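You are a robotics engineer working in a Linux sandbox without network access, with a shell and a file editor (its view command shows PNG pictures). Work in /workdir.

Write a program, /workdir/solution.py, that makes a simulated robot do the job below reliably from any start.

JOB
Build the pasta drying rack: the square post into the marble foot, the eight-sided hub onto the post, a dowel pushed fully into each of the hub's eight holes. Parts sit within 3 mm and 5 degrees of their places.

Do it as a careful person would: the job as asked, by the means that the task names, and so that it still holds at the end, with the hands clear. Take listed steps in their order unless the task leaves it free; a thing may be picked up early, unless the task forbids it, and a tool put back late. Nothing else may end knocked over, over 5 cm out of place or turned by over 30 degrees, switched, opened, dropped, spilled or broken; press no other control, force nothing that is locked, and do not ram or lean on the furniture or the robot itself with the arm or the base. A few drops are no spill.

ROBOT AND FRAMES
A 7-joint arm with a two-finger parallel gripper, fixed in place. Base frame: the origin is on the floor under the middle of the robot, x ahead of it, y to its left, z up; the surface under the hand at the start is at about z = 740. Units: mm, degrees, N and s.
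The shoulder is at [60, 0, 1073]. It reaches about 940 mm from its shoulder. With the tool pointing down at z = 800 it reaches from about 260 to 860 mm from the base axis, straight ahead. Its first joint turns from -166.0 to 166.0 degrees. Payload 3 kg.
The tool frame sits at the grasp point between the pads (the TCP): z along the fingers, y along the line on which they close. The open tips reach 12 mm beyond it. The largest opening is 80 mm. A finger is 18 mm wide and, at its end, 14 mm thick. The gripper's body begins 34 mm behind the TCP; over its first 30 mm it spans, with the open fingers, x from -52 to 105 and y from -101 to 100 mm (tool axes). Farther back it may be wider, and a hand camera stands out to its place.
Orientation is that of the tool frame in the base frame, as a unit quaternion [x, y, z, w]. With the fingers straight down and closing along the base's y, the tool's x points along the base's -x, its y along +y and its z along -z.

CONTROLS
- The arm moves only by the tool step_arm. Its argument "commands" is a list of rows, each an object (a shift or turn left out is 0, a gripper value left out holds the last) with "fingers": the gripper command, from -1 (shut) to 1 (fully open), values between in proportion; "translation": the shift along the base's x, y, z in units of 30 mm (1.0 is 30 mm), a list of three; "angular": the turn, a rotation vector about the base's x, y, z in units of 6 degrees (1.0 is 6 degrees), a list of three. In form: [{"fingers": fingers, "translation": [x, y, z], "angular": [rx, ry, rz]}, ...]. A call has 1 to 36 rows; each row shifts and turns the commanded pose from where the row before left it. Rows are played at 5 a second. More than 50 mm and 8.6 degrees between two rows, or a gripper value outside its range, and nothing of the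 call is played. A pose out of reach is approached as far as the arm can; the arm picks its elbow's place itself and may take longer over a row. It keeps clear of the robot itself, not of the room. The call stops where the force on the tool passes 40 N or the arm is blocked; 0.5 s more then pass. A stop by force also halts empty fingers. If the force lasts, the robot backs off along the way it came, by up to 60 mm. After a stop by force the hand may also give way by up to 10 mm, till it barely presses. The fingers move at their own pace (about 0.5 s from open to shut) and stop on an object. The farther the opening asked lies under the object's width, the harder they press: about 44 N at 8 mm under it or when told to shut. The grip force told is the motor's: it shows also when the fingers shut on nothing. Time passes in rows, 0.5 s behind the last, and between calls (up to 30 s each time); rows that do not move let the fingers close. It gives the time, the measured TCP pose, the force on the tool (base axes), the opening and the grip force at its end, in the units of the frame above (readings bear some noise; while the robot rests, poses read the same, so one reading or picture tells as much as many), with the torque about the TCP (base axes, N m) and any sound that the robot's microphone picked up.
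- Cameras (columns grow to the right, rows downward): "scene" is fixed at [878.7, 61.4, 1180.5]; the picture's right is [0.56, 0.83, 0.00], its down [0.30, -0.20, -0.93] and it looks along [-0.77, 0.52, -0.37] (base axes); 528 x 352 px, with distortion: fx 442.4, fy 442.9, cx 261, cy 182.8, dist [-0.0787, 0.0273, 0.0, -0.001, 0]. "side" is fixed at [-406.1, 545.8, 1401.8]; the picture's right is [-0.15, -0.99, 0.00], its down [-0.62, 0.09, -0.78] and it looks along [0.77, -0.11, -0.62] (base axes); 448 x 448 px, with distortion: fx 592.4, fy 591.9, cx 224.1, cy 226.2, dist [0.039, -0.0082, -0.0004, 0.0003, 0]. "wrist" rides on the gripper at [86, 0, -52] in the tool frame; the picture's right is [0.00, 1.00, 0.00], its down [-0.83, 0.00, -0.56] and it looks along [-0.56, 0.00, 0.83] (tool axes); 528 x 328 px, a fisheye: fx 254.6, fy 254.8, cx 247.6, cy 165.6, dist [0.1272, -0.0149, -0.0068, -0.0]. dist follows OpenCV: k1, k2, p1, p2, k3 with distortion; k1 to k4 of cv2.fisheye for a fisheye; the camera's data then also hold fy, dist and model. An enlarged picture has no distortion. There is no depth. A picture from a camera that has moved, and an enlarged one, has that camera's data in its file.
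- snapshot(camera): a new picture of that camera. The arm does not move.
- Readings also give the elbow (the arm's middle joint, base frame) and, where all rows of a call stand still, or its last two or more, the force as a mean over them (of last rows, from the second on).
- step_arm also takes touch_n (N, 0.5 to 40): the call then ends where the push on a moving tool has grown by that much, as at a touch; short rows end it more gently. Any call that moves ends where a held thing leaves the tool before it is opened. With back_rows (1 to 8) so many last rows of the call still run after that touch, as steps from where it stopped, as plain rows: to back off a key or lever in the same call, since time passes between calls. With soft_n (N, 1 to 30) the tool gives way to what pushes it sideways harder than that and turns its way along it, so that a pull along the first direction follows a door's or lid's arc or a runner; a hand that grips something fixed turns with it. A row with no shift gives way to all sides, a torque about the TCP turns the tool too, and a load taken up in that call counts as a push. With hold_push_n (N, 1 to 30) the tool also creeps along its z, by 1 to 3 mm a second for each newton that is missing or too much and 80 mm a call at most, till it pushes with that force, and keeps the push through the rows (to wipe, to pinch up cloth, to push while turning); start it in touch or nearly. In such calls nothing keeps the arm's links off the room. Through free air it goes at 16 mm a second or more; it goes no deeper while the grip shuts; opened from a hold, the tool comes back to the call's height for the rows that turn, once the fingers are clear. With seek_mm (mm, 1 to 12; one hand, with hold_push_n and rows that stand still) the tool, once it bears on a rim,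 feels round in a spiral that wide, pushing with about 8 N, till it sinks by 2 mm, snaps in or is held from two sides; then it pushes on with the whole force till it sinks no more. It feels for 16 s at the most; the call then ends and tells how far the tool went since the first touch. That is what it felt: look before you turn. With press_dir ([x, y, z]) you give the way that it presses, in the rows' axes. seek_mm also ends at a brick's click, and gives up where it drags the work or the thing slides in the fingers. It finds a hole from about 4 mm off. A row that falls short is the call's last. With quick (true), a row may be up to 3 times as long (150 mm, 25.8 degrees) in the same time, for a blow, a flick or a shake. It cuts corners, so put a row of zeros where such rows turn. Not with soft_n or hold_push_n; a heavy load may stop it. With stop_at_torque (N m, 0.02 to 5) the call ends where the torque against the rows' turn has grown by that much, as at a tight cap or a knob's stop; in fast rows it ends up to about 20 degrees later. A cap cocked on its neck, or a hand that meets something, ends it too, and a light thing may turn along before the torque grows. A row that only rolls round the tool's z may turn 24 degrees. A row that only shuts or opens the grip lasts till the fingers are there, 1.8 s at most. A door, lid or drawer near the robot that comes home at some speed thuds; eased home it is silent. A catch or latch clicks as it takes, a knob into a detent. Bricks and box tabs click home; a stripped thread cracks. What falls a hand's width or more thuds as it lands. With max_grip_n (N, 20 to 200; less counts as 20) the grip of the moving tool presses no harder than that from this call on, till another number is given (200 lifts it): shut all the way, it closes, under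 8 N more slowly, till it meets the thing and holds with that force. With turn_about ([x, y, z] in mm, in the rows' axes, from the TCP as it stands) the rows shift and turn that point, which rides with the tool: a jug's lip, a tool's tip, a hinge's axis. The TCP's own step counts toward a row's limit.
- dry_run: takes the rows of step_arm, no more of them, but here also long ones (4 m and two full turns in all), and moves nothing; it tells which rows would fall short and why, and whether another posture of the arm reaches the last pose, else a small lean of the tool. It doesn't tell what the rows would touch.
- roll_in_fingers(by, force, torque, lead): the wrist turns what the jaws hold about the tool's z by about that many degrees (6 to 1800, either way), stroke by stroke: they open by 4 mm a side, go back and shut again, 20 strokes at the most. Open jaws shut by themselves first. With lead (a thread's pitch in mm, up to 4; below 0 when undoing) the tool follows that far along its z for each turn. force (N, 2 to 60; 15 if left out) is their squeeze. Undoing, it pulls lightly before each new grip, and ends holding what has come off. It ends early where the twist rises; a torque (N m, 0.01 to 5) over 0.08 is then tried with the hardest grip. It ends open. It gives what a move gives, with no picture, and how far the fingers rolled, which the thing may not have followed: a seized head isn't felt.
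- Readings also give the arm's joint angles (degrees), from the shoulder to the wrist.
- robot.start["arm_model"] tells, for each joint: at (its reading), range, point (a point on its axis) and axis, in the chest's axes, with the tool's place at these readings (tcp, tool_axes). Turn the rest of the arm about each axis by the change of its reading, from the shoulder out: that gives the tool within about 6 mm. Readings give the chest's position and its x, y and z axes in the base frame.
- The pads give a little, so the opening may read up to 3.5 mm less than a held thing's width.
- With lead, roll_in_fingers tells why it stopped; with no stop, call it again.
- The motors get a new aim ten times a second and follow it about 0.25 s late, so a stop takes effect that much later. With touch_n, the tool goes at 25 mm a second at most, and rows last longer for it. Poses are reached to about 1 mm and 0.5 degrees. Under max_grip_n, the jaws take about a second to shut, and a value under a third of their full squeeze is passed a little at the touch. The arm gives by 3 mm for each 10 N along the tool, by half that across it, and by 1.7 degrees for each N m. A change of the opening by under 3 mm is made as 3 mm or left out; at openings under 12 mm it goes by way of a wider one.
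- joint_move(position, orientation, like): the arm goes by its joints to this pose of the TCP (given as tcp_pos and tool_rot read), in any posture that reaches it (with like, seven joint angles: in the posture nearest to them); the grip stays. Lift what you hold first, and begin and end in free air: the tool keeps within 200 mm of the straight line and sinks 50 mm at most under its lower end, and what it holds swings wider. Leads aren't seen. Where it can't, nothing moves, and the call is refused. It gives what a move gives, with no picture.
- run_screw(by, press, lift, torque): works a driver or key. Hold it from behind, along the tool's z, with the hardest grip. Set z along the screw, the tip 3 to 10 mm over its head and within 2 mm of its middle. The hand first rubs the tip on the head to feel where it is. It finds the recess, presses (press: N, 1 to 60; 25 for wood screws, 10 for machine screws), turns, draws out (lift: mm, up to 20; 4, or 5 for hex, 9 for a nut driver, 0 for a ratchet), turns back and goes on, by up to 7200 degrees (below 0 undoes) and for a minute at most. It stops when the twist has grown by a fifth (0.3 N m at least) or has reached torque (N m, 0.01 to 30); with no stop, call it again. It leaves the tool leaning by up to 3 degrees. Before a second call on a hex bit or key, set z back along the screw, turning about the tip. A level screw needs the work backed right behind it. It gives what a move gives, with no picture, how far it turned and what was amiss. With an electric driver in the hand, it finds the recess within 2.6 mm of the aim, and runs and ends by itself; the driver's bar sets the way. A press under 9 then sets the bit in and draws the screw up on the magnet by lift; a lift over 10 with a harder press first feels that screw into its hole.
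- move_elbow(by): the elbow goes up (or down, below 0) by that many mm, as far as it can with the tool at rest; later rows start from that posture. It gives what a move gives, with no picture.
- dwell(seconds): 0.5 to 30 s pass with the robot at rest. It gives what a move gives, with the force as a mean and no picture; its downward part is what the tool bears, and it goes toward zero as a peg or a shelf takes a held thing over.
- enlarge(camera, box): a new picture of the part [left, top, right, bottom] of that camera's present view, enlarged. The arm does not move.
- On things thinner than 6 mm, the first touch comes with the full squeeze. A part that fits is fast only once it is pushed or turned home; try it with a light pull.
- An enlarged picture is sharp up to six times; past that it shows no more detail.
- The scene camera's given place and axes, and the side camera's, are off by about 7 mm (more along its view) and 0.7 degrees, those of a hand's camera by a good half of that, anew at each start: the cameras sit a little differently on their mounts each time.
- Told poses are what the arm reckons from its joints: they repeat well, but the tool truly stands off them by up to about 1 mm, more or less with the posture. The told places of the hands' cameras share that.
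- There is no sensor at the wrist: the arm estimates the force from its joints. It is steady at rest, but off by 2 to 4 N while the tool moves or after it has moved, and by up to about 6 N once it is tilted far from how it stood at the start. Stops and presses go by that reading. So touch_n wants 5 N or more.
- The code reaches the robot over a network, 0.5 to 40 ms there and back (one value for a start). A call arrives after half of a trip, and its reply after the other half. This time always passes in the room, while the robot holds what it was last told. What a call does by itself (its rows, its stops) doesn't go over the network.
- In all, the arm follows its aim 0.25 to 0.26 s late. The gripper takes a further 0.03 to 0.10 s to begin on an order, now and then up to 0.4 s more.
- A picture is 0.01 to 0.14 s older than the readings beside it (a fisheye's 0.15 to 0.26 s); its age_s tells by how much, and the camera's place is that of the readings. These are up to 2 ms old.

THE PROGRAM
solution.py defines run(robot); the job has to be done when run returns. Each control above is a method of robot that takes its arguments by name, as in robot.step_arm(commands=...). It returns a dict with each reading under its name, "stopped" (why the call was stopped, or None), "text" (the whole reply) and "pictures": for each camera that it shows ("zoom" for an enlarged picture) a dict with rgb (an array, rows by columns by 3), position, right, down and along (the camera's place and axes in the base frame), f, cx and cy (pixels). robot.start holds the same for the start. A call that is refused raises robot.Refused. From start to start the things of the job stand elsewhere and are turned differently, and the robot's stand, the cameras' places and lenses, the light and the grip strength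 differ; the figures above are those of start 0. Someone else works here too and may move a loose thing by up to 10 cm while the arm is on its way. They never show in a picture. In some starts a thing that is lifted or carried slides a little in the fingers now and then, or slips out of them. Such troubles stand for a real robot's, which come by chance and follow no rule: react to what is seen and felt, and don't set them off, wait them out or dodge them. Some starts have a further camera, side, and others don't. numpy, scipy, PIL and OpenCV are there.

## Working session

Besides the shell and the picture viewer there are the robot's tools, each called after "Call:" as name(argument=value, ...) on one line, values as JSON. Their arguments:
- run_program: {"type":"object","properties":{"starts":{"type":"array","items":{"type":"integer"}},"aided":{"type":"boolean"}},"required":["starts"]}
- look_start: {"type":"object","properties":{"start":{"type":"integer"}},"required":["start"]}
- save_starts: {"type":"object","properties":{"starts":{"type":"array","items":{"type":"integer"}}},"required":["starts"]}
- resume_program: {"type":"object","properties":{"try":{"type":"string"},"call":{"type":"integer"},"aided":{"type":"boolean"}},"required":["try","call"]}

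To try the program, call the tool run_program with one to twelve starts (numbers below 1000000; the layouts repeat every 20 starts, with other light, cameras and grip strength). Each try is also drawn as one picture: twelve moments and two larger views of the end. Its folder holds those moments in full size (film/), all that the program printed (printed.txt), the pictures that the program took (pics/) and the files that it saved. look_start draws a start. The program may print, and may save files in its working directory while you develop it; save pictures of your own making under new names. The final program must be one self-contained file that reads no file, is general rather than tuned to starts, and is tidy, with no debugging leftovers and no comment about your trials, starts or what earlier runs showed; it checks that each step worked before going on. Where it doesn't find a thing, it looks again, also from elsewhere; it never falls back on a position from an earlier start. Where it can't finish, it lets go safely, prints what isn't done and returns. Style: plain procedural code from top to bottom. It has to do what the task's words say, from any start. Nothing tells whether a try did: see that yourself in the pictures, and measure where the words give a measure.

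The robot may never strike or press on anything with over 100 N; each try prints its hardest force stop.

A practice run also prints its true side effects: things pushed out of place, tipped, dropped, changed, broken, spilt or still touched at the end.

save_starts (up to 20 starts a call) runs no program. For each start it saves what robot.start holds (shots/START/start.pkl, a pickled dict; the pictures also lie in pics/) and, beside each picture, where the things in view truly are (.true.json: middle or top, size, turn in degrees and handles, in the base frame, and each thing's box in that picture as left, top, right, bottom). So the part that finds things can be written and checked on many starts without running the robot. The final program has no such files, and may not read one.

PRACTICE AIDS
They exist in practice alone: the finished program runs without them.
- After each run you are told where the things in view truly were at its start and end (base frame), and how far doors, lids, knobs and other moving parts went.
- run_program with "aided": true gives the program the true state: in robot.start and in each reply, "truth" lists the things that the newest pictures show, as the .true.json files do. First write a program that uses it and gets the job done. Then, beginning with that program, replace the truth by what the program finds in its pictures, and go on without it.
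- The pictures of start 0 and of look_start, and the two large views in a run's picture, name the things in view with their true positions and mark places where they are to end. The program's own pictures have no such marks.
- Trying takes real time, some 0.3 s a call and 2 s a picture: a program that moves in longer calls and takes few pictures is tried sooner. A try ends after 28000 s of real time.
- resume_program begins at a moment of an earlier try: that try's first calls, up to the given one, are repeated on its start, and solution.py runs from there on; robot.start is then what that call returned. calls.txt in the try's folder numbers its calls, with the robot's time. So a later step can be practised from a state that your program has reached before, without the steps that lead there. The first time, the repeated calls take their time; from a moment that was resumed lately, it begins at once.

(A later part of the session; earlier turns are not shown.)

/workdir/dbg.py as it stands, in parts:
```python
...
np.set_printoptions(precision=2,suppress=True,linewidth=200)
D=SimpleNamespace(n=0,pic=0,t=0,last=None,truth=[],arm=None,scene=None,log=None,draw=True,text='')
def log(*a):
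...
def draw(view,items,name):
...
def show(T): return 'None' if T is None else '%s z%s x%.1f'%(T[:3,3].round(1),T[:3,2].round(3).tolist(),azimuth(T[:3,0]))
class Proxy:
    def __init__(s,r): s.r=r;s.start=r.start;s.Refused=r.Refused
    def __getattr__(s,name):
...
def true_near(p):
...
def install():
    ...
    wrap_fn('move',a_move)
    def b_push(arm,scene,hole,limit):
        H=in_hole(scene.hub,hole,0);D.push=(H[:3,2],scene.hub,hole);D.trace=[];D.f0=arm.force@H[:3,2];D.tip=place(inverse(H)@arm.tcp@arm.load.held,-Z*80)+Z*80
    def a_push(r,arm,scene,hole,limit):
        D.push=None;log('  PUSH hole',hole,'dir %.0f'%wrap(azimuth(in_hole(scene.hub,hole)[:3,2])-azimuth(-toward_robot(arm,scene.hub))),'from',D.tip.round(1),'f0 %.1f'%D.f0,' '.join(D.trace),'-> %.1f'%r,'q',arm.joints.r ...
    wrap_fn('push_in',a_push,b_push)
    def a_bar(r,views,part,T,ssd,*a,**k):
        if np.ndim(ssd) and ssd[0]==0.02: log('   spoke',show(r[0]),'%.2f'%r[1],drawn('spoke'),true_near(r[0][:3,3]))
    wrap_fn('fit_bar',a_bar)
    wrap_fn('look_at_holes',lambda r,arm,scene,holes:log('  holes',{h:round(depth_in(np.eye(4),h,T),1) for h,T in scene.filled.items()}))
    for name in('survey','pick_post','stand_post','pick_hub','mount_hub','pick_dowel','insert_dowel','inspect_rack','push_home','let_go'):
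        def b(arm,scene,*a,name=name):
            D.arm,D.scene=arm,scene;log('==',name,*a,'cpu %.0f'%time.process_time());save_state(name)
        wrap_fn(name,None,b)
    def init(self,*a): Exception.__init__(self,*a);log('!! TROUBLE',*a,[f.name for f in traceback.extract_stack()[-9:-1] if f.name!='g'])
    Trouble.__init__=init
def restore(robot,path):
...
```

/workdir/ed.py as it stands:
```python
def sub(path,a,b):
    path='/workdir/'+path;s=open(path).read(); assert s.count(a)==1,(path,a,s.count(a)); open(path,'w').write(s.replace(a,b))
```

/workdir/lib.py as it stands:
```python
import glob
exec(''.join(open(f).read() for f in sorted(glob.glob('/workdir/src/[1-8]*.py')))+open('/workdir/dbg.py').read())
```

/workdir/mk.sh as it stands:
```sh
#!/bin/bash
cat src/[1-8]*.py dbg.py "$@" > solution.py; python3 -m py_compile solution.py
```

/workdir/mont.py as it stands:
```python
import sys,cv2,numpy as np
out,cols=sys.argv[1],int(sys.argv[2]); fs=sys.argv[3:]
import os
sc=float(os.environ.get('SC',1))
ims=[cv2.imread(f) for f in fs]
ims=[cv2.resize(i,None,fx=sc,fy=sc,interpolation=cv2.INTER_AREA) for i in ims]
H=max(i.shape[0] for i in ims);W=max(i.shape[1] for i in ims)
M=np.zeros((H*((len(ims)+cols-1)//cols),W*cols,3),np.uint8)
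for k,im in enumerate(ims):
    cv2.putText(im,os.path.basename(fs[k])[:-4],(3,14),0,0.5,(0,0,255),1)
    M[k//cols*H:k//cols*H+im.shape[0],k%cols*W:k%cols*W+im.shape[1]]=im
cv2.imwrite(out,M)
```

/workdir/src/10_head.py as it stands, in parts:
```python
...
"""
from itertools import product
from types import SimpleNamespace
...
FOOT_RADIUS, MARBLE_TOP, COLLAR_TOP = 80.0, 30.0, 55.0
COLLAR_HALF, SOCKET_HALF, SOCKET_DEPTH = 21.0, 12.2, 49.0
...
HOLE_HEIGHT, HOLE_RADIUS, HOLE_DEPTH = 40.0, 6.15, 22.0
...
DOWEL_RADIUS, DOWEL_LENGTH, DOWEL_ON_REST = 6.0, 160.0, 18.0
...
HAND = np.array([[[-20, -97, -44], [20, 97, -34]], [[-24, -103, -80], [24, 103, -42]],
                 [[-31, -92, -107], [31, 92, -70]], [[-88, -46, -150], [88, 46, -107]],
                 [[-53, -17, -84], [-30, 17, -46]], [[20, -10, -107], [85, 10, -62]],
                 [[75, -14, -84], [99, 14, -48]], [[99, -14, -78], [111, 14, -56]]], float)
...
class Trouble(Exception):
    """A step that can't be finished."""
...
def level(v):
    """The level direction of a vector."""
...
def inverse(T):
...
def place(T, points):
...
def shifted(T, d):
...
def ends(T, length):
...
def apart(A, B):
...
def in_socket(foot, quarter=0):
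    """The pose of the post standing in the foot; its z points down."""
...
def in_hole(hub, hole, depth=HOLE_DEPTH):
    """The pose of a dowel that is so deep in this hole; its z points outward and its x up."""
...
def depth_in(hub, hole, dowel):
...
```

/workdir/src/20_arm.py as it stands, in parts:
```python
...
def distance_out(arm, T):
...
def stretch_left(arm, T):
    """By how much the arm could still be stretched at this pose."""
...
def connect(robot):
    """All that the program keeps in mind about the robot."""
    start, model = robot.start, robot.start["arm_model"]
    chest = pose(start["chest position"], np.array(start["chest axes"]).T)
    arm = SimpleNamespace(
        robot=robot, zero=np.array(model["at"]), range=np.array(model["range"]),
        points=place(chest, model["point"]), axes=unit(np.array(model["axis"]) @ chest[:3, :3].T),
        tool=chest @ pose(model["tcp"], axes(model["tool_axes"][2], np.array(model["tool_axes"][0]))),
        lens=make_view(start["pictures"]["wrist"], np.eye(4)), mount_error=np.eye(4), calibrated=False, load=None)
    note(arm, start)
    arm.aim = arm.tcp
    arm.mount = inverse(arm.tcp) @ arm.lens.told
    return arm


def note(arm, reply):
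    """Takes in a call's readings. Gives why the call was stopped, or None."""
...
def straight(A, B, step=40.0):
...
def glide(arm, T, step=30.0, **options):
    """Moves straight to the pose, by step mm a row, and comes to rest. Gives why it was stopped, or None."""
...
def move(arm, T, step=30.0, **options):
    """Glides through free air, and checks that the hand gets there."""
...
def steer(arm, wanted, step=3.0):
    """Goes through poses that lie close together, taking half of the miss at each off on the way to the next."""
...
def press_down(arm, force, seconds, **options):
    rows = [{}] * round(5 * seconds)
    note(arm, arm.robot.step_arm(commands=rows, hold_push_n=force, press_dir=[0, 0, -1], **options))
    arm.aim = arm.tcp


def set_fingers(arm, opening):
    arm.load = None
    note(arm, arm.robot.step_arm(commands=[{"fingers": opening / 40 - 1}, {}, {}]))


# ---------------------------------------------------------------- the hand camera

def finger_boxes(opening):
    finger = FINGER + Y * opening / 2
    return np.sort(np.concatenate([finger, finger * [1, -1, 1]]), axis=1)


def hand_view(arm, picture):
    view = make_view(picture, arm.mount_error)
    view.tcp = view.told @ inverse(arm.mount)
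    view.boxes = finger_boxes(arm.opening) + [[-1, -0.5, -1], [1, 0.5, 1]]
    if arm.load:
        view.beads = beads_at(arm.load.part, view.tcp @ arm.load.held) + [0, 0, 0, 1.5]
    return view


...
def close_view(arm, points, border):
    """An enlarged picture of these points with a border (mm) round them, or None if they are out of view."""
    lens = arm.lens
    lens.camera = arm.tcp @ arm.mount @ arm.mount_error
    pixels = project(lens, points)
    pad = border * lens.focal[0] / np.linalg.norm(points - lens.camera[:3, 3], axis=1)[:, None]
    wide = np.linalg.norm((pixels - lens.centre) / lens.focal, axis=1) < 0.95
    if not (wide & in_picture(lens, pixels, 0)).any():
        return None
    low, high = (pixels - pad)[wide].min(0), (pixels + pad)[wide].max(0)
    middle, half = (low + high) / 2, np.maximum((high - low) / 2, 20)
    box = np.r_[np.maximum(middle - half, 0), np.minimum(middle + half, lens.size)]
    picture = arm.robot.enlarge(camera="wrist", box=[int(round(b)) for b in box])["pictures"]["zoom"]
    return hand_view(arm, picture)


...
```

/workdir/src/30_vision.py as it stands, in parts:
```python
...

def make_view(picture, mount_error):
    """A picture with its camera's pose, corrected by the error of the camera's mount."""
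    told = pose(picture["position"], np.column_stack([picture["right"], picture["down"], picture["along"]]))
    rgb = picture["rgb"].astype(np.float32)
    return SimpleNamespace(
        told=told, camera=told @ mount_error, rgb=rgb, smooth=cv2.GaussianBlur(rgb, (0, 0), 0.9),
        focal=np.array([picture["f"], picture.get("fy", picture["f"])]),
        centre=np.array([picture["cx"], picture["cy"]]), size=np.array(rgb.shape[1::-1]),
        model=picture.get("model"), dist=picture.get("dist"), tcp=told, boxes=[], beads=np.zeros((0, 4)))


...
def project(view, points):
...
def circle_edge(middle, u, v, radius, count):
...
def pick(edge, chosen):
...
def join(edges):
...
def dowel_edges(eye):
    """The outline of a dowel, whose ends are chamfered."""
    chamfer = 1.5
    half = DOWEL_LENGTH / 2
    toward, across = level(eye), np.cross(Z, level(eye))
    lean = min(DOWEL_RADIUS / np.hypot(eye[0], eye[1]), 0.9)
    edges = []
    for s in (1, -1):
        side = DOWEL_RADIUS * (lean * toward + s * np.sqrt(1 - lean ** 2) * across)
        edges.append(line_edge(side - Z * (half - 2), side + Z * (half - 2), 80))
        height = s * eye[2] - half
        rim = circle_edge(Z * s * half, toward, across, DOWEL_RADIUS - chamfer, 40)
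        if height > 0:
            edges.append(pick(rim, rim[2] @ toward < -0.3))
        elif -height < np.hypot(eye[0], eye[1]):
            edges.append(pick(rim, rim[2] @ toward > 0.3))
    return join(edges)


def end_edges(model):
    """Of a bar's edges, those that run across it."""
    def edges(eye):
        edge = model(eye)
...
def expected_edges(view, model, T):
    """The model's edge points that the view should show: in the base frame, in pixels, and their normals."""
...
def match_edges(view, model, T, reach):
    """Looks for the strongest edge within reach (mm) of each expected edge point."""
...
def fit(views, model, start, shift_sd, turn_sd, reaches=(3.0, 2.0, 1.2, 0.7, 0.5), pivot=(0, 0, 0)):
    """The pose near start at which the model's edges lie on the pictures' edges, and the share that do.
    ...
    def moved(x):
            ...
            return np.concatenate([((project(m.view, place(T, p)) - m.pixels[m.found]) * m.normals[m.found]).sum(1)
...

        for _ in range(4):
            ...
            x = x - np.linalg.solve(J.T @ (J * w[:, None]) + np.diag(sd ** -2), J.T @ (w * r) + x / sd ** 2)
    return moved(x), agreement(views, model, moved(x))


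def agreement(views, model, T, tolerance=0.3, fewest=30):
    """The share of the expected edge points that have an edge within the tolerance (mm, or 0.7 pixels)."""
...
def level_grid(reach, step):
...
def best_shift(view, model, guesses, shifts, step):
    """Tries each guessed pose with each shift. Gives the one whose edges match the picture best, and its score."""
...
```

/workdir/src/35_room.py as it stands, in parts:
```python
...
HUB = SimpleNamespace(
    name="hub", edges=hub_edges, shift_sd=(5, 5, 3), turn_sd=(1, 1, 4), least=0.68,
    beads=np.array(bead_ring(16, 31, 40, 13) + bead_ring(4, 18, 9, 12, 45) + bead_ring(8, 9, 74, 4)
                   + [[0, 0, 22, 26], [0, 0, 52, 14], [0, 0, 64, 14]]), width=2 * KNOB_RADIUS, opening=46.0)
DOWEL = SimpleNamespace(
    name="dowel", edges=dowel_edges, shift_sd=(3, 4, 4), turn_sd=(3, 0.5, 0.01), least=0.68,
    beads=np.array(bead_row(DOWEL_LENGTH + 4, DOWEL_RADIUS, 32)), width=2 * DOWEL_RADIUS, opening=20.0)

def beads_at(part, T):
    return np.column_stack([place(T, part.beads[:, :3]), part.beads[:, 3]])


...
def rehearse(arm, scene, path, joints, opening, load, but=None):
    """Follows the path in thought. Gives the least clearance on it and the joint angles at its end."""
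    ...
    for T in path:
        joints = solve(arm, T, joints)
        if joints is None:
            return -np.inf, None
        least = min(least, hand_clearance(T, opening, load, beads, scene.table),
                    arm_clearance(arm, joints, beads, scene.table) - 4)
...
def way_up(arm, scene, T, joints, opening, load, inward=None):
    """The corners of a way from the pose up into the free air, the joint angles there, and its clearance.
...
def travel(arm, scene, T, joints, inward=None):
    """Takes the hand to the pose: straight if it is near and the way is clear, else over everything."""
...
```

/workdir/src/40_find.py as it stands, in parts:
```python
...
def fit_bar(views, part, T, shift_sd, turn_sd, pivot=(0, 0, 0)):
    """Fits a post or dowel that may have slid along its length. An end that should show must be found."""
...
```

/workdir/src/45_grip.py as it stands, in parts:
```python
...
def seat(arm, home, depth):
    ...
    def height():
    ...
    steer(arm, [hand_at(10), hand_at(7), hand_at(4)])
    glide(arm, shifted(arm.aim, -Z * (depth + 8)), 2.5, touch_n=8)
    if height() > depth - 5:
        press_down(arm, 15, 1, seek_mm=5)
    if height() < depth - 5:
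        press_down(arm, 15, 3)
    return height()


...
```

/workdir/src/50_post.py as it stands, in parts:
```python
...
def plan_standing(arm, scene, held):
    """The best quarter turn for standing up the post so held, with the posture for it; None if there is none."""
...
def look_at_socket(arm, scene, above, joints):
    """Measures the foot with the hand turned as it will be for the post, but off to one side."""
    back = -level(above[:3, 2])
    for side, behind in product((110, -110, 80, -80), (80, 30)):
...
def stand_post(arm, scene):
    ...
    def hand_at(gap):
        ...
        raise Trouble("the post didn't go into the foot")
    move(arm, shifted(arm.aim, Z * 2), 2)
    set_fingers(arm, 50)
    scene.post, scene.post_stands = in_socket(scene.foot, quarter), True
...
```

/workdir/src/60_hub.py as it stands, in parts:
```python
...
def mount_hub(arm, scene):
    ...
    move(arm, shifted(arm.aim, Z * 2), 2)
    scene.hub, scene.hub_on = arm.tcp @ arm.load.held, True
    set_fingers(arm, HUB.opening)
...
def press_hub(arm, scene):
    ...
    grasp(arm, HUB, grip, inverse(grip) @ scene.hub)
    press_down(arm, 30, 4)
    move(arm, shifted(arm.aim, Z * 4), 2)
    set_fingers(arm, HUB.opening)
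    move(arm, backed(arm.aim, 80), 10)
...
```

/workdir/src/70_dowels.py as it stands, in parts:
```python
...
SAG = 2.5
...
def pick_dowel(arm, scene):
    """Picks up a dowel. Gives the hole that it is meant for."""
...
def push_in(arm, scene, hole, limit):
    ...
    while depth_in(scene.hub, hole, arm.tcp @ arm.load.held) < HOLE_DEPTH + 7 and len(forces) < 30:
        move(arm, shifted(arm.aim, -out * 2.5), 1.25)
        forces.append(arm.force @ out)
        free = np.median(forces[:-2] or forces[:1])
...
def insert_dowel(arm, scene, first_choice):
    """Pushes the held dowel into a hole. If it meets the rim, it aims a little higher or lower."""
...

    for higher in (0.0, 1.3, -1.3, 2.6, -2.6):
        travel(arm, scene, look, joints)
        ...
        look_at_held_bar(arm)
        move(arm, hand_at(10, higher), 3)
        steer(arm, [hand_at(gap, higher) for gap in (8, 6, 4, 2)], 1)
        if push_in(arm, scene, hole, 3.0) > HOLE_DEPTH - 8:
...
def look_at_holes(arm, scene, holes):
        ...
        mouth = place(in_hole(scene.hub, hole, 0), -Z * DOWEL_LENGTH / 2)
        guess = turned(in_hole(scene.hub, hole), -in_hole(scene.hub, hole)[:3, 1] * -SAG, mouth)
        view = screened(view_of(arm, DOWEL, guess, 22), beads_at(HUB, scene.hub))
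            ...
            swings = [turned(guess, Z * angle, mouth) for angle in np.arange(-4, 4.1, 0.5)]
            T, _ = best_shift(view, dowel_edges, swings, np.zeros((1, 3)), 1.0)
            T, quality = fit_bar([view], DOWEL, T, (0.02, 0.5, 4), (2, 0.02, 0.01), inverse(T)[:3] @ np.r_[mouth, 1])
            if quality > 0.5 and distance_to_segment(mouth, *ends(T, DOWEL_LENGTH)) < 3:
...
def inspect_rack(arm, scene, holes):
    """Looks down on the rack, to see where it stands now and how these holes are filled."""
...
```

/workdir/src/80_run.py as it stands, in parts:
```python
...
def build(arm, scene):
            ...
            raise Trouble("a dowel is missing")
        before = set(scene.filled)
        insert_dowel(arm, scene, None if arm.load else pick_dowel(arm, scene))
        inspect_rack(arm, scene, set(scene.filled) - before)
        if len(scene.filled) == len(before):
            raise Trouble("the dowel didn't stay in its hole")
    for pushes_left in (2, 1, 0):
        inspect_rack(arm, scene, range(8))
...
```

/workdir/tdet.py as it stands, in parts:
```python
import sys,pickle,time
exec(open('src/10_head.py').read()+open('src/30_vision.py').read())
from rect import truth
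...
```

View /workdir/tmp/m.jpg

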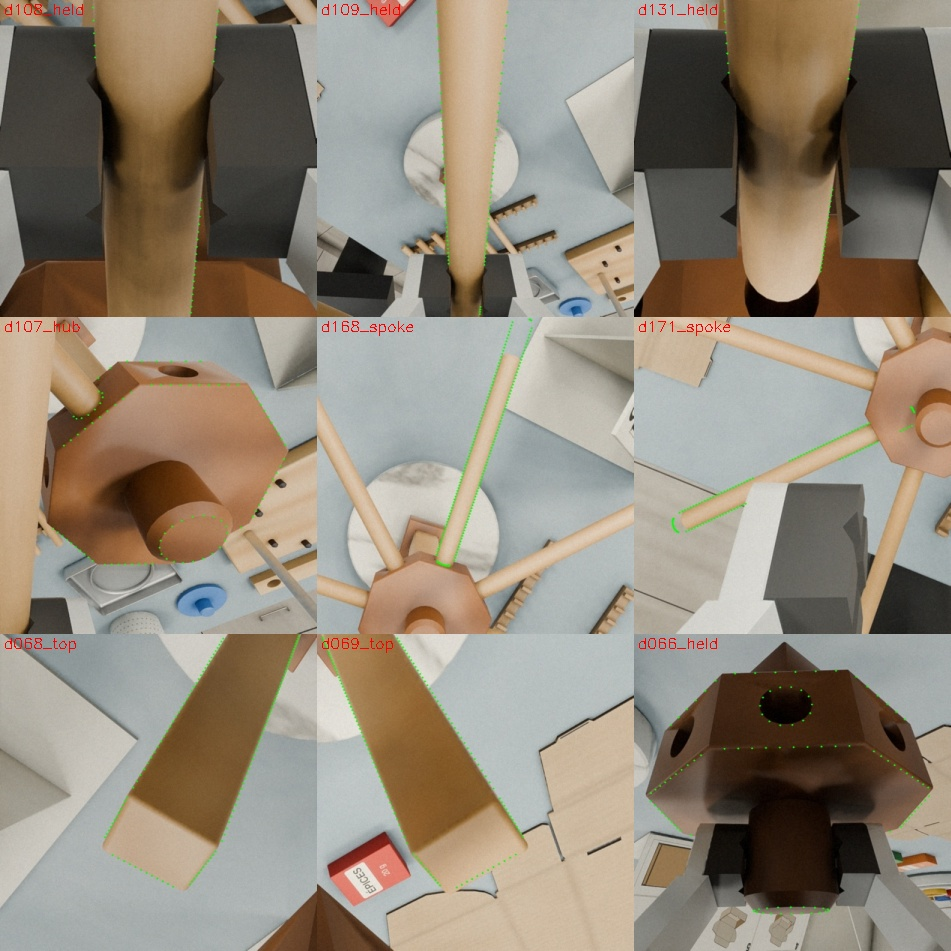

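```bash
cd /workdir/runs/017_start0; SC=1.0 python3 ../../mont.py ../../tmp/m.jpg 3 d107*.jpg d068*.jpg d069*.jpg d131*.jpg d064*.jpg d061*.jpg; cd /workdir; cat > t8.py <<'EOF'
from lib import *
arm,scene=restore(None,'runs/017_start0/state_0109_stand_post.pkl')
quarter,joints=plan_standing(arm,scene,arm.load.held)
above=shifted(in_socket(scene.foot, quarter), Z * (SOCKET_DEPTH + 60)) @ inverse(arm.load.held)
print(joints.round(),show(above))
back = -level(above[:3, 2])
for side, behind in product((110, -110, 80, -80), (80, 30)):
    T = shifted(above, back * behind + np.cross(Z, back) * side + Z * 20)
    gap, there = rehearse(arm, scene, straight(above, T), joints, arm.opening, arm.load)
    print(side,behind,round(gap),None if there is None else there.round(),distance_out(arm,T))
    if there is not None:
        c,j,g=way_up(arm,scene,T,there,arm.opening,arm.load);print('   ',g,j)
arm,scene=restore(None,'runs/017_start0/state_0245_survey.pkl')
print(arm.joints,show(arm.tcp),stretch_left(arm,arm.tcp))
EOF
python3 t8.py
```

```text
[  79.   21.   -4.  128. -152.   61.  -13.] [290.2 618.1 972. ] z[0.629, 0.777, 0.005] x173.5
110 80 58 [ 138.   12.  -71.  149. -161.   61.    2.] 554.7318673485142
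    -inf None
110 30 62 [ 130.   24.  -65.  139. -161.   55.   11.] 603.9786175468727
    -inf None
-110 80 58 [  89.   16.    2.  131. -135.   67.  -23.] 632.5881551842054
    98.3796491957534 [  92.37  -18.83   -0.3   149.87 -127.21   55.65  -37.45]
-110 30 62 [  86.   21.    1.  123. -138.   63.  -24.] 676.188213355733
    94.67713370421097 [  89.21  -19.38   -0.32  150.14 -130.2    53.6   -35.88]
80 80 60 [  74.    5.   -4.  148. -159.   64.  -10.] 560.9215133326057
    123.80480694541222 [  68.75  -21.55   -0.85  150.3  -154.19   42.12  -20.6 ]
80 30 60 [  73.   11.   -5.  139. -161.   61.   -9.] 609.6684918225661
    111.58412239395614 [  67.65  -21.62   -1.19  150.25 -156.15   41.57  -19.28]
-80 80 60 [  87.   14.    2.  135. -138.   66.  -21.] 617.9500583477484
    98.09717383577474 [  88.85  -19.44   -0.33  150.16 -130.56   53.37  -35.69]
-80 30 60 [  84.   19.    1.  126. -141.   62.  -21.] 662.5141511045989
    95.87814873999162 [  85.86  -19.9    -0.32  150.34 -133.51   51.49  -34.04]
[ 68.3   8.3  -1.7 109.6  11.5  46.3 -33. ] [ 300.4  601.1 1093.5] z[-0.017, 0.311, -0.95] x-87.2 178.53046255667505
```

View /workdir/tmp/m.jpg

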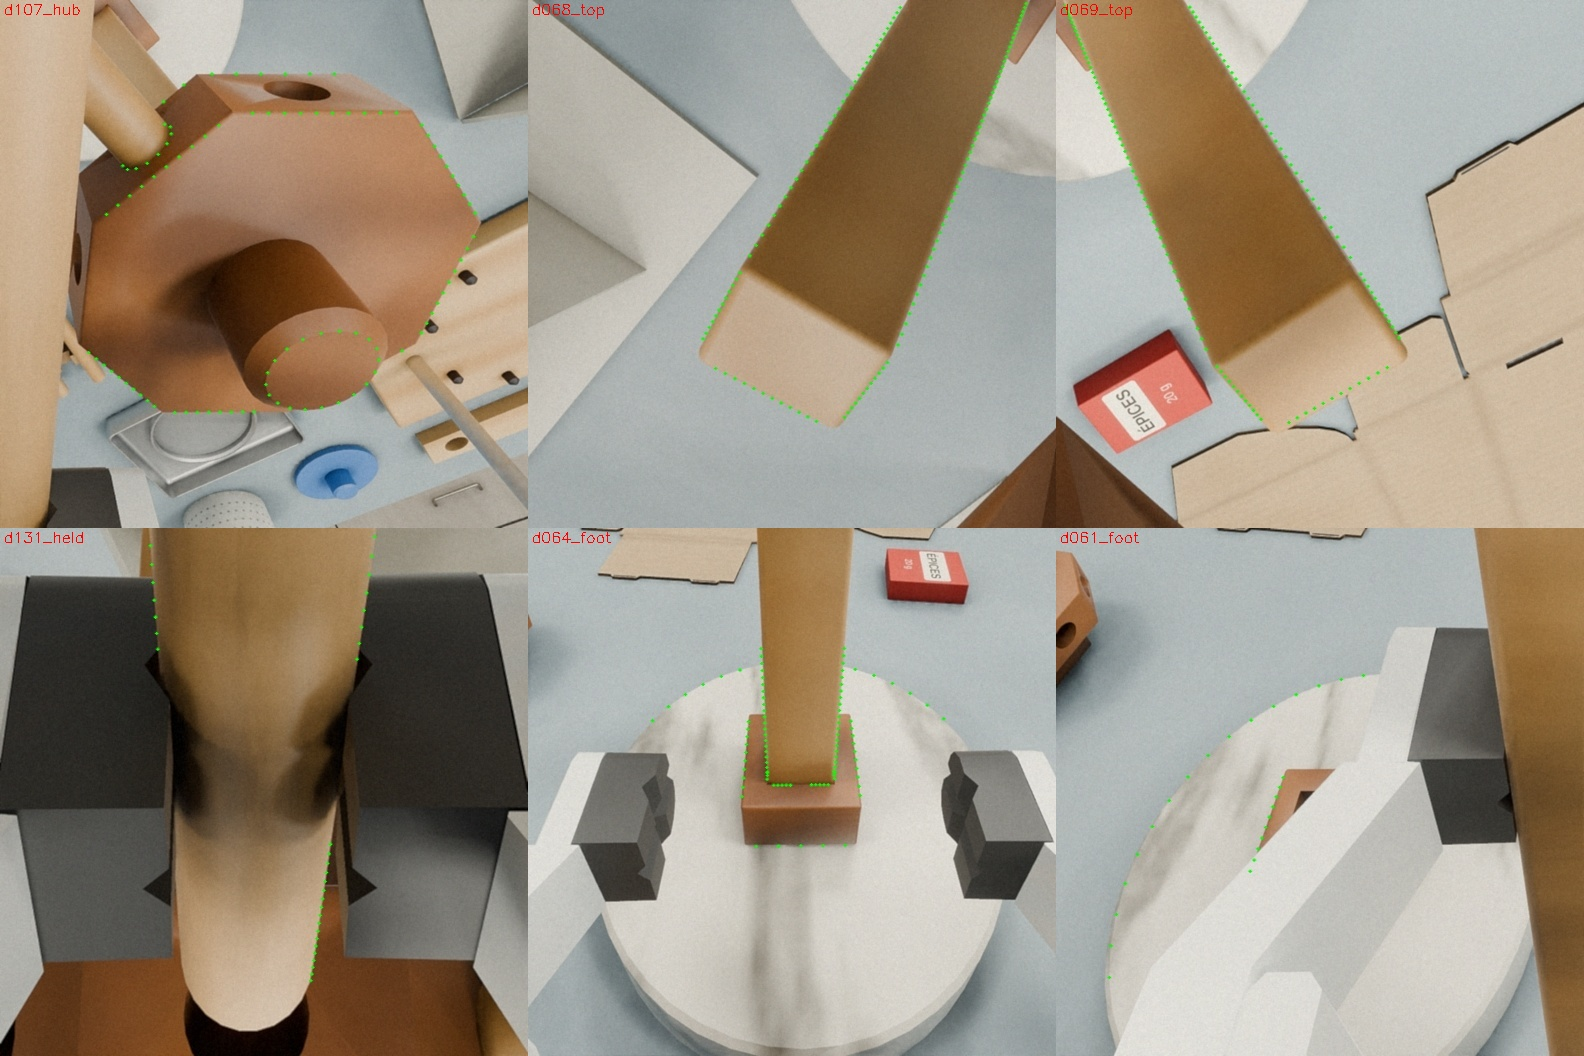

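```bash
cd /workdir; ls runs/017_start0/pics | sed -n 1,6p; cat runs/017_start0/pics/$(ls runs/017_start0/pics | grep zoom.json | head -1); grep -n "enlarge\|snapshot" runs/017_start0/calls.txt | awk '{print NR, $1,$4}' | sed -n 85,125p | tr '\n' ';'; ls runs/017_start0/pics | grep json | sed -n 60,100p | tr '\n' ' '
```

```text
052_zoom.json
052_zoom.png
061_zoom.json
061_zoom.png
063_zoom.json
063_zoom.png
{"position": [262.2, 715.9, 1210.8], "right": [0.962, -0.2732, 0.0067], "down": [-0.2705, -0.9483, 0.1657], "along": [-0.0388, -0.1612, -0.9862], "f": 1332.5, "cx": -154.9, "cy": -106.4, "age_s": 0.193}85 162:162 snapshot;86 163:163 enlarge;87 164:164 enlarge;88 165:165 enlarge;89 166:166 enlarge;90 167:167 enlarge;91 168:168 enlarge;92 169:169 enlarge;93 170:170 enlarge;94 171:171 enlarge;95 172:172 enlarge;96 173:173 enlarge;97 174:174 enlarge;98 175:175 enlarge;99 181:181 enlarge;100 183:183 enlarge;101 190:190 enlarge;102 191:191 enlarge;103 198:198 enlarge;104 201:201 enlarge;105 202:202 enlarge;106 213:213 enlarge;107 220:220 enlarge;108 227:227 enlarge;109 232:232 enlarge;110 234:234 enlarge;111 236:236 enlarge;112 249:249 snapshot;113 250:250 enlarge;114 251:251 enlarge;115 252:252 enlarge;116 253:253 enlarge;117 254:254 enlarge;118 255:255 enlarge;119 256:256 enlarge;120 257:257 enlarge;121 258:258 enlarge;122 260:260 snapshot;123 261:261 enlarge;124 262:262 enlarge;125 263:263 enlarge;194_zoom.json 195_zoom.json 196_zoom.json 197_zoom.json 198_zoom.json 199_zoom.json 200_zoom.json 201_zoom.json 202_zoom.json 203_zoom.json 204_zoom.json 205_zoom.json 212_zoom.json 215_zoom.json 222_zoom.json 223_zoom.json 231_zoom.json 235_zoom.json 236_zoom.json 248_zoom.json 256_zoom.json 263_zoom.json 269_zoom.json 271_zoom.json 273_zoom.json 287_wrist.json 288_zoom.json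 289_zoom.json 290_zoom.json 291_zoom.json 292_zoom.json 293_zoom.json 294_zoom.json 295_zoom.json 296_zoom.json 298_wrist.json 299_zoom.json 301_zoom.json 302_zoom.json 303_zoom.json 304_zoom.json 
```

```bash
cd /workdir; cat > off.py <<'EOF'
from lib import *
import json,glob
_c={}
def pics(run):
    if run not in _c: _c[run]={f:cv2.resize(cv2.imread(f),(24,24),interpolation=cv2.INTER_AREA).astype(float) for f in sorted(glob.glob(f'runs/{run}/pics/*.png'))}
    return _c[run]
def getview(run,n,arm,load=False):
    d=cv2.resize(cv2.imread(glob.glob(f'runs/{run}/d{n:03d}_*.jpg')[0]),(24,24),interpolation=cv2.INTER_AREA).astype(float)
    f=min(pics(run),key=lambda f:abs(pics(run)[f]-d).mean())
    p=json.load(open(f[:-4]+'.json'));p['rgb']=cv2.imread(f)[...,::-1]
    return hand_view(arm,p)
EOF
cat > t9.py <<'EOF'
from off import *
run='017_start0'
arm,scene=restore(None,f'runs/{run}/state_0227_mount_hub.pkl')
arm.load=None
views=[getview(run,n,arm) for n in(68,69)]
for vs in (views,views[:1],views[1:]):
    T,q=fit(vs,post_edges,scene.post,3,(1,1,3),pivot=-Z*120)
    for _ in range(3): T,q=fit(vs,post_edges,T,3,(1,1,3),pivot=-Z*120)
    print(show(T),ends(T,240)[0],q)
    for v in vs:
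        m=match_edges(v,post_edges,T,1.0)
        L=place(inverse(T),m.points);off=m.offset/m.scale
        out=np.sign((m.normals*(m.pixels-project(v,place(T,L*[0,0,1]*np.where(abs(L[:,2:])>118.5,.9,1))))).sum(1))
        key=np.round(np.where(abs(L)>[10.5,10.5,118.5],np.sign(L),0)).astype(int)
        for k in set(map(tuple,key)):
            s=(key==k).all(1)&m.found
            print('   ',k,s.sum(),(off*out)[s][::max(1,s.sum()//8)].round(2))
EOF
python3 t9.py
```

```text
[298.3 626.2 866.1] z[0.002, -0.004, -1.0] x50.3 [298.1  626.69 986.14] 0.6345381526104418
    (np.int64(1), np.int64(0), np.int64(-1)) 12 [-0.08 -0.03 -0.08 -0.07 -0.03 -0.06 -0.02  0.03  0.03  0.03  0.06  0.02]
    (np.int64(0), np.int64(1), np.int64(0)) 12 [ 0.31  0.25  0.2   0.19  0.15  0.1   0.05  0.01 -0.04 -0.11 -0.13 -0.18]
    (np.int64(0), np.int64(-1), np.int64(0)) 12 [-0.13 -0.08 -0.07 -0.02  0.02  0.08  0.09  0.14  0.19  0.19  0.24  0.26]
    (np.int64(-1), np.int64(1), np.int64(0)) 35 [ 0.13  0.06 -0.01 -0.15 -0.22 -0.34 -0.44 -0.57 -0.68]
    (np.int64(-1), np.int64(-1), np.int64(0)) 52 [-0.46 -0.37 -0.24 -0.19 -0.1   0.12  0.24 -0.13 -0.07]
    (np.int64(0), np.int64(-1), np.int64(-1)) 6 [0.87 0.87 0.9  0.92 0.95 0.97]
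    (np.int64(1), np.int64(1), np.int64(0)) 54 [-0.01 -0.02 -0.02 -0.08 -0.08 -0.1  -0.15  0.14  0.06]
    (np.int64(1), np.int64(0), np.int64(0)) 12 [0.23 0.3  0.33 0.33 0.35 0.41 0.46 0.49 0.5  0.54 0.57 0.57]
    (np.int64(-1), np.int64(0), np.int64(0)) 12 [ 0.05  0.13 -0.08 -0.08 -0.13 -0.13 -0.19 -0.23 -0.27 -0.28 -0.31 -0.4 ]
    (np.int64(-1), np.int64(1), np.int64(0)) 36 [-0.37 -0.49 -0.47 -0.49 -0.65 -0.64 -0.42 -0.41 -0.41]
[299.6 628.9 865.9] z[0.012, 0.018, -1.0] x51.2 [298.11 626.7  985.84] 0.9538461538461539
    (np.int64(1), np.int64(0), np.int64(-1)) 12 [-0.04  0.02 -0.01 -0.06 -0.02 -0.04 -0.05  0.    0.02 -0.05  0.02 -0.02]
    (np.int64(0), np.int64(1), np.int64(0)) 12 [0.14 0.11 0.12 0.11 0.12 0.1  0.1  0.1  0.06 0.02 0.06 0.03]
    (np.int64(0), np.int64(-1), np.int64(0)) 12 [0.09 0.15 0.11 0.14 0.16 0.12 0.11 0.11 0.11 0.09 0.1  0.1 ]
    (np.int64(-1), np.int64(1), np.int64(0)) 38 [-0.05 -0.05 -0.03 -0.04 -0.03  0.    0.    0.01 -0.    0.02]
    (np.int64(-1), np.int64(-1), np.int64(0)) 56 [-0.27 -0.16 -0.08 -0.    0.13  0.3   0.1  -0.03]
[297.4 627.1 866. ] z[0.002, -0.005, -1.0] x51.1 [297.18 627.65 986.01] 0.9166666666666666
    (np.int64(1), np.int64(0), np.int64(0)) 12 [0.2  0.25 0.27 0.27 0.24 0.25 0.27 0.26 0.25 0.24 0.28 0.27]
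    (np.int64(0), np.int64(-1), np.int64(-1)) 10 [-0.01 -0.08  0.02 -0.04 -0.03 -0.02 -0.   -0.02  0.95  0.01]
    (np.int64(-1), np.int64(-1), np.int64(0)) 53 [ 0.03 -0.07 -0.3  -0.26 -0.3  -0.4  -0.16 -0.17 -0.13]
    (np.int64(1), np.int64(1), np.int64(0)) 55 [ 0.01 -0.02 -0.02 -0.05 -0.05 -0.07 -0.1   0.16  0.12  0.09]
```

```bash
cd /workdir; cat > t10.py <<'EOF'
from off import *
run='017_start0'
for st,ns,op in ((295,(98,99),10.6),(361,(108,109),10.8),(461,(124,125),10.4),(510,(131,132),10.6),(561,(138,139),10.6),(610,(145,146),10.6),(659,(152,153),10.6),(723,(162,163),10.6)):
    arm,scene=restore(None,f'runs/{run}/state_{st:04d}_insert_dowel.pkl')
    held=arm.load.held;arm.load=None;out=[]
    for n in ns:
        v=getview(run,n,arm);v.boxes=[]
        T=v.tcp@held
        def model(eye):
            p,t=dowel_edges(eye);return p[abs(t[:,2])>.9],t[abs(t[:,2])>.9]
        m=match_edges(v,model,T,1.5)
        L=place(inverse(T),m.points);off=m.offset/m.scale
        o=np.sign((m.normals*(m.pixels-project(v,place(T,L*[0,0,1])))).sum(1))
        x=place(held,L)[:,0]
        for a in range(-50,90,14):
            s=(abs(x-a)<7)&m.found&(abs(x)>13)
            l,r=s&(L[:,1]>0),s&(L[:,1]<0)
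            if l.sum()>2 and r.sum()>2: out.append('%d:%+.2f'%(a,(np.median((off*o)[l])+np.median((off*o)[r]))/2))
        out.append('|')
    print(st,'pitch %.0f'%np.degrees(np.arcsin(held[2,2])),' '.join(out))
EOF
python3 t10.py
```

```text
295 pitch 8 -36:+0.06 -22:-0.01 | 20:-0.03 34:+0.27 48:+0.00 62:-0.00 76:+0.02 |
361 pitch -0 -50:+0.10 -36:+0.11 -22:+0.09 20:+0.08 | -22:-0.00 20:+0.12 34:+0.11 48:+0.05 62:+0.04 76:+0.04 |
461 pitch 8 -36:+0.06 -22:-0.09 | 20:+0.01 34:+0.02 48:+0.01 62:+0.01 76:+0.03 |
510 pitch -8 -50:+0.11 -36:+0.11 -22:+0.07 20:+0.11 | -36:+0.20 -22:+0.09 20:+0.02 34:+0.03 48:+0.03 62:+0.04 76:+0.04 |
561 pitch -8 -50:+0.08 -36:+0.08 -22:+0.04 20:+0.07 | -36:+0.10 -22:+0.06 20:+0.08 34:+0.04 48:+0.03 62:+0.03 76:+0.01 |
610 pitch -8 -50:+0.14 -36:+0.14 -22:+0.03 20:+0.11 | -36:+0.24 -22:+0.02 20:+0.06 34:+0.04 48:+0.04 62:+0.05 76:+0.08 |
659 pitch -8 -50:+0.15 -36:+0.15 -22:+0.03 20:+0.13 | -36:+0.19 -22:+0.02 20:+0.08 34:+0.06 48:+0.06 62:+0.08 76:+0.08 |
723 pitch -8 -50:+0.09 -36:+0.10 -22:-0.02 20:+0.09 | -36:+0.18 -22:-0.03 20:+0.08 34:+0.13 48:+0.03 62:+0.04 76:+0.04 |
```

```bash
cd /workdir; python3 - <<'EOF'
from ed import sub
# vision
sub('src/30_vision.py','''        height = s * eye[2] - half
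        rim = circle_edge(Z * s * half, toward, across, DOWEL_RADIUS - chamfer, 40)
        if height > 0:
            edges.append(pick(rim, rim[2] @ toward < -0.3))
        elif -height < np.hypot(eye[0], eye[1]):
            edges.append(pick(rim, rim[2] @ toward > 0.3))
    return join(edges)
''','''        height = s * eye[2] - half
        inset = 0 if abs(height) < np.hypot(eye[0], eye[1]) else chamfer
        rim = circle_edge(Z * s * (half - inset), toward, across, DOWEL_RADIUS - chamfer + inset, 40)
        edges.append(pick(rim, rim[2] @ toward * np.sign(height) < -0.3))
    return join(edges)


def spoke_edges(eye):
    """The outline of a dowel as far as it stands out of the hub."""
    edge = dowel_edges(eye)
    return pick(edge, edge[0][:, 2] > 2 * HOLE_DEPTH - DOWEL_LENGTH / 2)
''')
sub('src/30_vision.py','''    return moved(x), agreement(views, model, moved(x))''','''    return moved(x), agreement(views, model, moved(x), 0.3 * len(views))''')
sub('src/35_room.py','''

def beads_at(''','''SPOKE = SimpleNamespace(edges=spoke_edges)


def beads_at(''')
sub('src/35_room.py','''        if joints is None:
            return -np.inf, None
''','''        if joints is None or abs(joints[2]) > 50:
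            return -np.inf, None
''')
# arm
sub('src/20_arm.py','''def hand_view(arm, picture):
    view = make_view(picture, arm.mount_error)
    view.tcp = view.told @ inverse(arm.mount)
    view.boxes = finger_boxes(arm.opening) + [[-1, -0.5, -1], [1, 0.5, 1]]
    if arm.load:
        view.beads = beads_at(arm.load.part, view.tcp @ arm.load.held) + [0, 0, 0, 1.5]
    return view
''','''def from_hand(arm, view, tcp):
    """The view as the camera has it with the hand at this pose, past the fingers and what they hold."""
    view = copy(view)
    view.tcp, view.camera = tcp, tcp @ arm.mount @ arm.mount_error
    view.boxes = finger_boxes(arm.opening) + [[-1, 0, -1], [1, 0, 1]]
    if arm.load:
        view.beads = beads_at(arm.load.part, tcp @ arm.load.held) + [0, 0, 0, 1.5]
    return view


def hand_view(arm, picture):
    view = make_view(picture)
    return from_hand(arm, view, view.told @ inverse(arm.mount))
''')
sub('src/20_arm.py','''    lens = arm.lens
    lens.camera = arm.tcp @ arm.mount @ arm.mount_error
''','''    lens = from_hand(arm, arm.lens, arm.tcp)
''')
sub('src/20_arm.py','lens=make_view(start["pictures"]["wrist"], np.eye(4)),','lens=make_view(start["pictures"]["wrist"]),')
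sub('src/30_vision.py','''def make_view(picture, mount_error):
    """A picture with its camera's pose, corrected by the error of the camera's mount."""''','''def make_view(picture):
    """A picture with its camera's data."""''')
sub('src/30_vision.py','camera=told @ mount_error,','camera=told,')
sub('src/10_head.py','from itertools','from copy import copy\nfrom itertools')
sub('src/20_arm.py','''    note(arm, arm.robot.step_arm(commands=rows, hold_push_n=force, press_dir=[0, 0, -1], **options))
    arm.aim = arm.tcp


def set_fingers(arm, opening):
    arm.load = None
    note(arm, arm.robot.step_arm(commands=[{"fingers": opening / 40 - 1}, {}, {}]))
''','''    note(arm, arm.robot.step_arm(commands=rows, hold_push_n=force, press_dir=[0, 0, -1], **options))
    arm.aim = arm.tcp


def ease_off(arm, free):
    """Raises the hand's aim till the upward force is back near the free one (N)."""
    for _ in range(8):
        if arm.force[2] - free < 3:
            break
        glide(arm, shifted(arm.aim, Z * np.clip(0.3 * (arm.force[2] - free), 1.5, 6)), 3)
    arm.aim = arm.tcp


def set_fingers(arm, opening):
    held, arm.load = arm.load, None
    note(arm, arm.robot.step_arm(commands=[{"fingers": opening / 40 - 1}, {}, {}]))
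    if held:
        arm.aim = arm.tcp
''')
sub('src/45_grip.py','''    glide(arm, shifted(arm.aim, -Z * (depth + 8)), 2.5, touch_n=8)
    if height() > depth - 5:
        press_down(arm, 15, 1, seek_mm=5)
    if height() < depth - 5:
        press_down(arm, 15, 3)
    return height()
''','''    free = arm.force[2]
    glide(arm, shifted(arm.aim, -Z * (depth + 6)), 2.5, touch_n=8)
    if height() > depth - 5:
        press_down(arm, 15, 1, seek_mm=5)
    if height() < depth - 5:
        press_down(arm, 15, 3)
    left = height()
    ease_off(arm, free)
    return left
''')
sub('src/50_post.py','''    back = -level(above[:3, 2])
    for side, behind in product((110, -110, 80, -80), (80, 30)):
        T = shifted(above, back * behind + np.cross(Z, back) * side + Z * 20)
        gap, there = rehearse(arm, scene, straight(above, T), joints, arm.opening, arm.load)
        if gap > 10:
            travel(arm, scene, T, there)
''','''    def shown(T):
        points = expected_edges(from_hand(arm, arm.lens, T), foot_edges, scene.foot)[0]
        return (points[:, 2] > scene.table + COLLAR_TOP - 1).sum() - 0.1 * apart(T, above)

    back = -level(above[:3, 2])
    choices = [shifted(above, back * behind + np.cross(Z, back) * side)
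               for side, behind in product((70, -70, 110, -110, 150, -150), (30, 70, 110, 150, 190))]
    for T in sorted(choices, key=lambda T: -shown(T)):
        gap, there = rehearse(arm, scene, straight(above, T), joints, arm.opening, arm.load)
        if gap > 10 and way_up(arm, scene, T, there, arm.opening, arm.load)[2] > 5:
            travel(arm, scene, T, there)
''')
sub('src/50_post.py','''    move(arm, shifted(arm.aim, Z * 2), 2)
    set_fingers(arm, 50)''','''    set_fingers(arm, 50)''')
sub('src/60_hub.py','''    move(arm, shifted(arm.aim, Z * 2), 2)
    scene.hub, scene.hub_on''','''    scene.hub, scene.hub_on''')
sub('src/60_hub.py','''    press_down(arm, 30, 4)
    move(arm, shifted(arm.aim, Z * 4), 2)
''','''    free = arm.force[2]
    press_down(arm, 30, 4)
    ease_off(arm, free)
''')
sub('src/70_dowels.py','''-in_hole(scene.hub, hole)[:3, 1] * -SAG, mouth)''','''-in_hole(scene.hub, hole)[:3, 1] * SAG, mouth)''')
sub('src/70_dowels.py','''best_shift(view, dowel_edges, swings''','''best_shift(view, spoke_edges, swings''')
sub('src/70_dowels.py','''fit_bar([view], DOWEL, T, (0.02''','''fit_bar([view], SPOKE, T, (0.02''')
sub('src/70_dowels.py','''        move(arm, shifted(arm.aim, -out * 2.5), 1.25)
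''','''        move(arm, shifted(arm.aim, -out * 3.0), 1.5)
''')
sub('src/70_dowels.py','(0.0, 1.3, -1.3, 2.6, -2.6)','(1.0, 3.2, -1.2, 5.4, -3.4)')
sub('src/70_dowels.py','''        move(arm, hand_at(10, higher), 3)
        steer(arm, [hand_at(gap, higher) for gap in (8, 6, 4, 2)], 1)''','''        move(arm, hand_at(9, higher), 3)
        steer(arm, [hand_at(gap, higher) for gap in (6.5, 4, 2)], 1.25)''')
sub('src/80_run.py','''        before = set(scene.filled)
        insert_dowel(arm, scene, None if arm.load else pick_dowel(arm, scene))
        inspect_rack(arm, scene, set(scene.filled) - before)
        if len(scene.filled) == len(before):
            raise Trouble("the dowel didn't stay in its hole")
''','''        insert_dowel(arm, scene, None if arm.load else pick_dowel(arm, scene))
''')
sub('dbg.py','''    def b_push(arm,scene,hole,limit):
''','''    def witness(arm,scene,hole):
        try:
            lens=make_view(arm.robot.start0['pictures']['scene']);dowel=arm.tcp@arm.load.held
            c=project(lens,place(dowel,-Z*80));box=[int(x) for x in(c[0]-44,c[1]-36,c[0]+44,c[1]+36)]
            v=make_view(arm.robot.enlarge(camera='scene',box=box)['pictures']['zoom'])
            v.tcp=arm.tcp;v.boxes=np.concatenate([HAND,finger_boxes(arm.opening)])+[[-3],[3]]
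            T,_=best_shift(v,hub_edges,[scene.hub],level_grid(24,1.0)@v.camera[:3,:3].T,1.0)
            v.tcp=shifted(arm.tcp,(T-scene.hub)[:3,3])
            T,q=fit([v],hub_edges,T,3,0.3,pivot=Z*40);d=place(T,Z*40)-place(scene.hub,Z*40)
            v.tcp=shifted(arm.tcp,d);v.beads=beads_at(HUB,T)+[0,0,0,4];g=shifted(dowel,d)
            W,q2=fit([v],dowel_edges,g,(3,.02,3),(.02,2,.01),(4,3,2,1.2,.8),pivot=-Z*80)
            log('  WITNESS tip really higher by %.1f pitch %.1f axial %.1f (q %.2f %.2f)'%((place(W,-Z*80)-place(g,-Z*80))[2],np.degrees(W[2,2]-g[2,2]),(inverse(g)@W)[2,3],q,q2),draw(v,[(hub_edges,T),(dowel_edges,W)],'wit'),'est centre',dowel[:3,3].round(1),true_near(dowel[:3,3]))
        except Exception as e: log('  witness failed',repr(e))
    def b_push(arm,scene,hole,limit):
        if D.witness: witness(arm,scene,hole)
''')
sub('dbg.py',"draw=True,text='')","draw=True,text='',witness=True)")
sub('dbg.py',"s.start=r.start;","s.start=r.start;s.start0=r.start;")
sub('dbg.py',"{h:round(depth_in(np.eye(4),h,T),1) for","{h:float(round(depth_in(np.eye(4),h,T),1)) for")
sub('off.py',"return hand_view(arm,p)","return hand_view(arm,p)")
EOF
rm -f resume.txt; ./mk.sh; cat > t8.py <<'EOF'
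from lib import *
for st in ('0109','0193'):
    arm,scene=restore(None,f'runs/017_start0/state_{st}_stand_post.pkl')
    quarter,joints=plan_standing(arm,scene,arm.load.held)
    above=shifted(in_socket(scene.foot, quarter), Z * (SOCKET_DEPTH + 60)) @ inverse(arm.load.held)
    back = -level(above[:3, 2])
    for side in (70, -70, 110, -110, 150, -150):
        print(side,[int((expected_edges(from_hand(arm, arm.lens, shifted(above, back * b + np.cross(Z, back) * side)), foot_edges, scene.foot)[0][:,2]>scene.table+54).sum()) for b in (30,70,110,150,190,230)])
EOF
python3 t8.py
```

```text
70 [0, 0, 0, 0, 0, 0]
-70 [0, 0, 0, 0, 0, 0]
110 [0, 0, 0, 0, 0, 0]
-110 [0, 0, 0, 0, 0, 0]
150 [0, 0, 0, 0, 0, 0]
-150 [0, 0, 0, 0, 0, 0]
70 [0, 0, 0, 0, 0, 0]
-70 [0, 0, 0, 0, 0, 0]
110 [0, 0, 0, 0, 0, 0]
-110 [0, 0, 0, 0, 0, 0]
150 [0, 0, 0, 0, 0, 0]
-150 [0, 0, 0, 0, 0, 0]
```

```bash
cd /workdir; sed -i 's/scene.table+54/scene.foot[2,3]+50/' t8.py; python3 - <<'EOF'
from ed import sub
sub('src/50_post.py','points[:, 2] > scene.table + COLLAR_TOP - 1','points[:, 2] > scene.foot[2, 3] + COLLAR_TOP - 5')
EOF
python3 t8.py
```

```text
70 [0, 0, 10, 32, 43, 25]
-70 [0, 0, 0, 3, 1, 0]
110 [13, 41, 76, 76, 76, 76]
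-110 [3, 10, 53, 61, 63, 35]
150 [33, 76, 76, 76, 76, 76]
-150 [36, 76, 76, 76, 76, 76]
70 [0, 0, 0, 5, 33, 7]
-70 [0, 0, 0, 0, 0, 0]
110 [3, 31, 62, 76, 76, 75]
-110 [0, 0, 32, 49, 52, 23]
150 [12, 76, 76, 76, 76, 76]
-150 [13, 75, 76, 76, 76, 76]
```

```bash
cd /workdir; python3 - <<'EOF'
from ed import sub
sub('src/50_post.py','''        return (points[:, 2] > scene.foot[2, 3] + COLLAR_TOP - 5).sum() - 0.1 * apart(T, above)
''','''        return ((points[:, 2] > scene.foot[2, 3] + COLLAR_TOP - 5).sum() - 0.1 * apart(T, above)
                - 0.5 * max(distance_out(arm, T) - distance_out(arm, above) + 60, 0))
''')
sub('src/50_post.py','''"""Measures the foot with the hand turned as it will be for the post, but off to one side."""
''','''"""Measures the foot with the hand turned as it will be for the post, but off to the side nearer the robot."""
''')
sub('src/50_post.py','product((70, -70, 110, -110, 150, -150), (30, 70, 110, 150, 190))','product((110, -110, 150, -150), (70, 110, 150))')
EOF
./mk.sh
```

```text
(no output)
```

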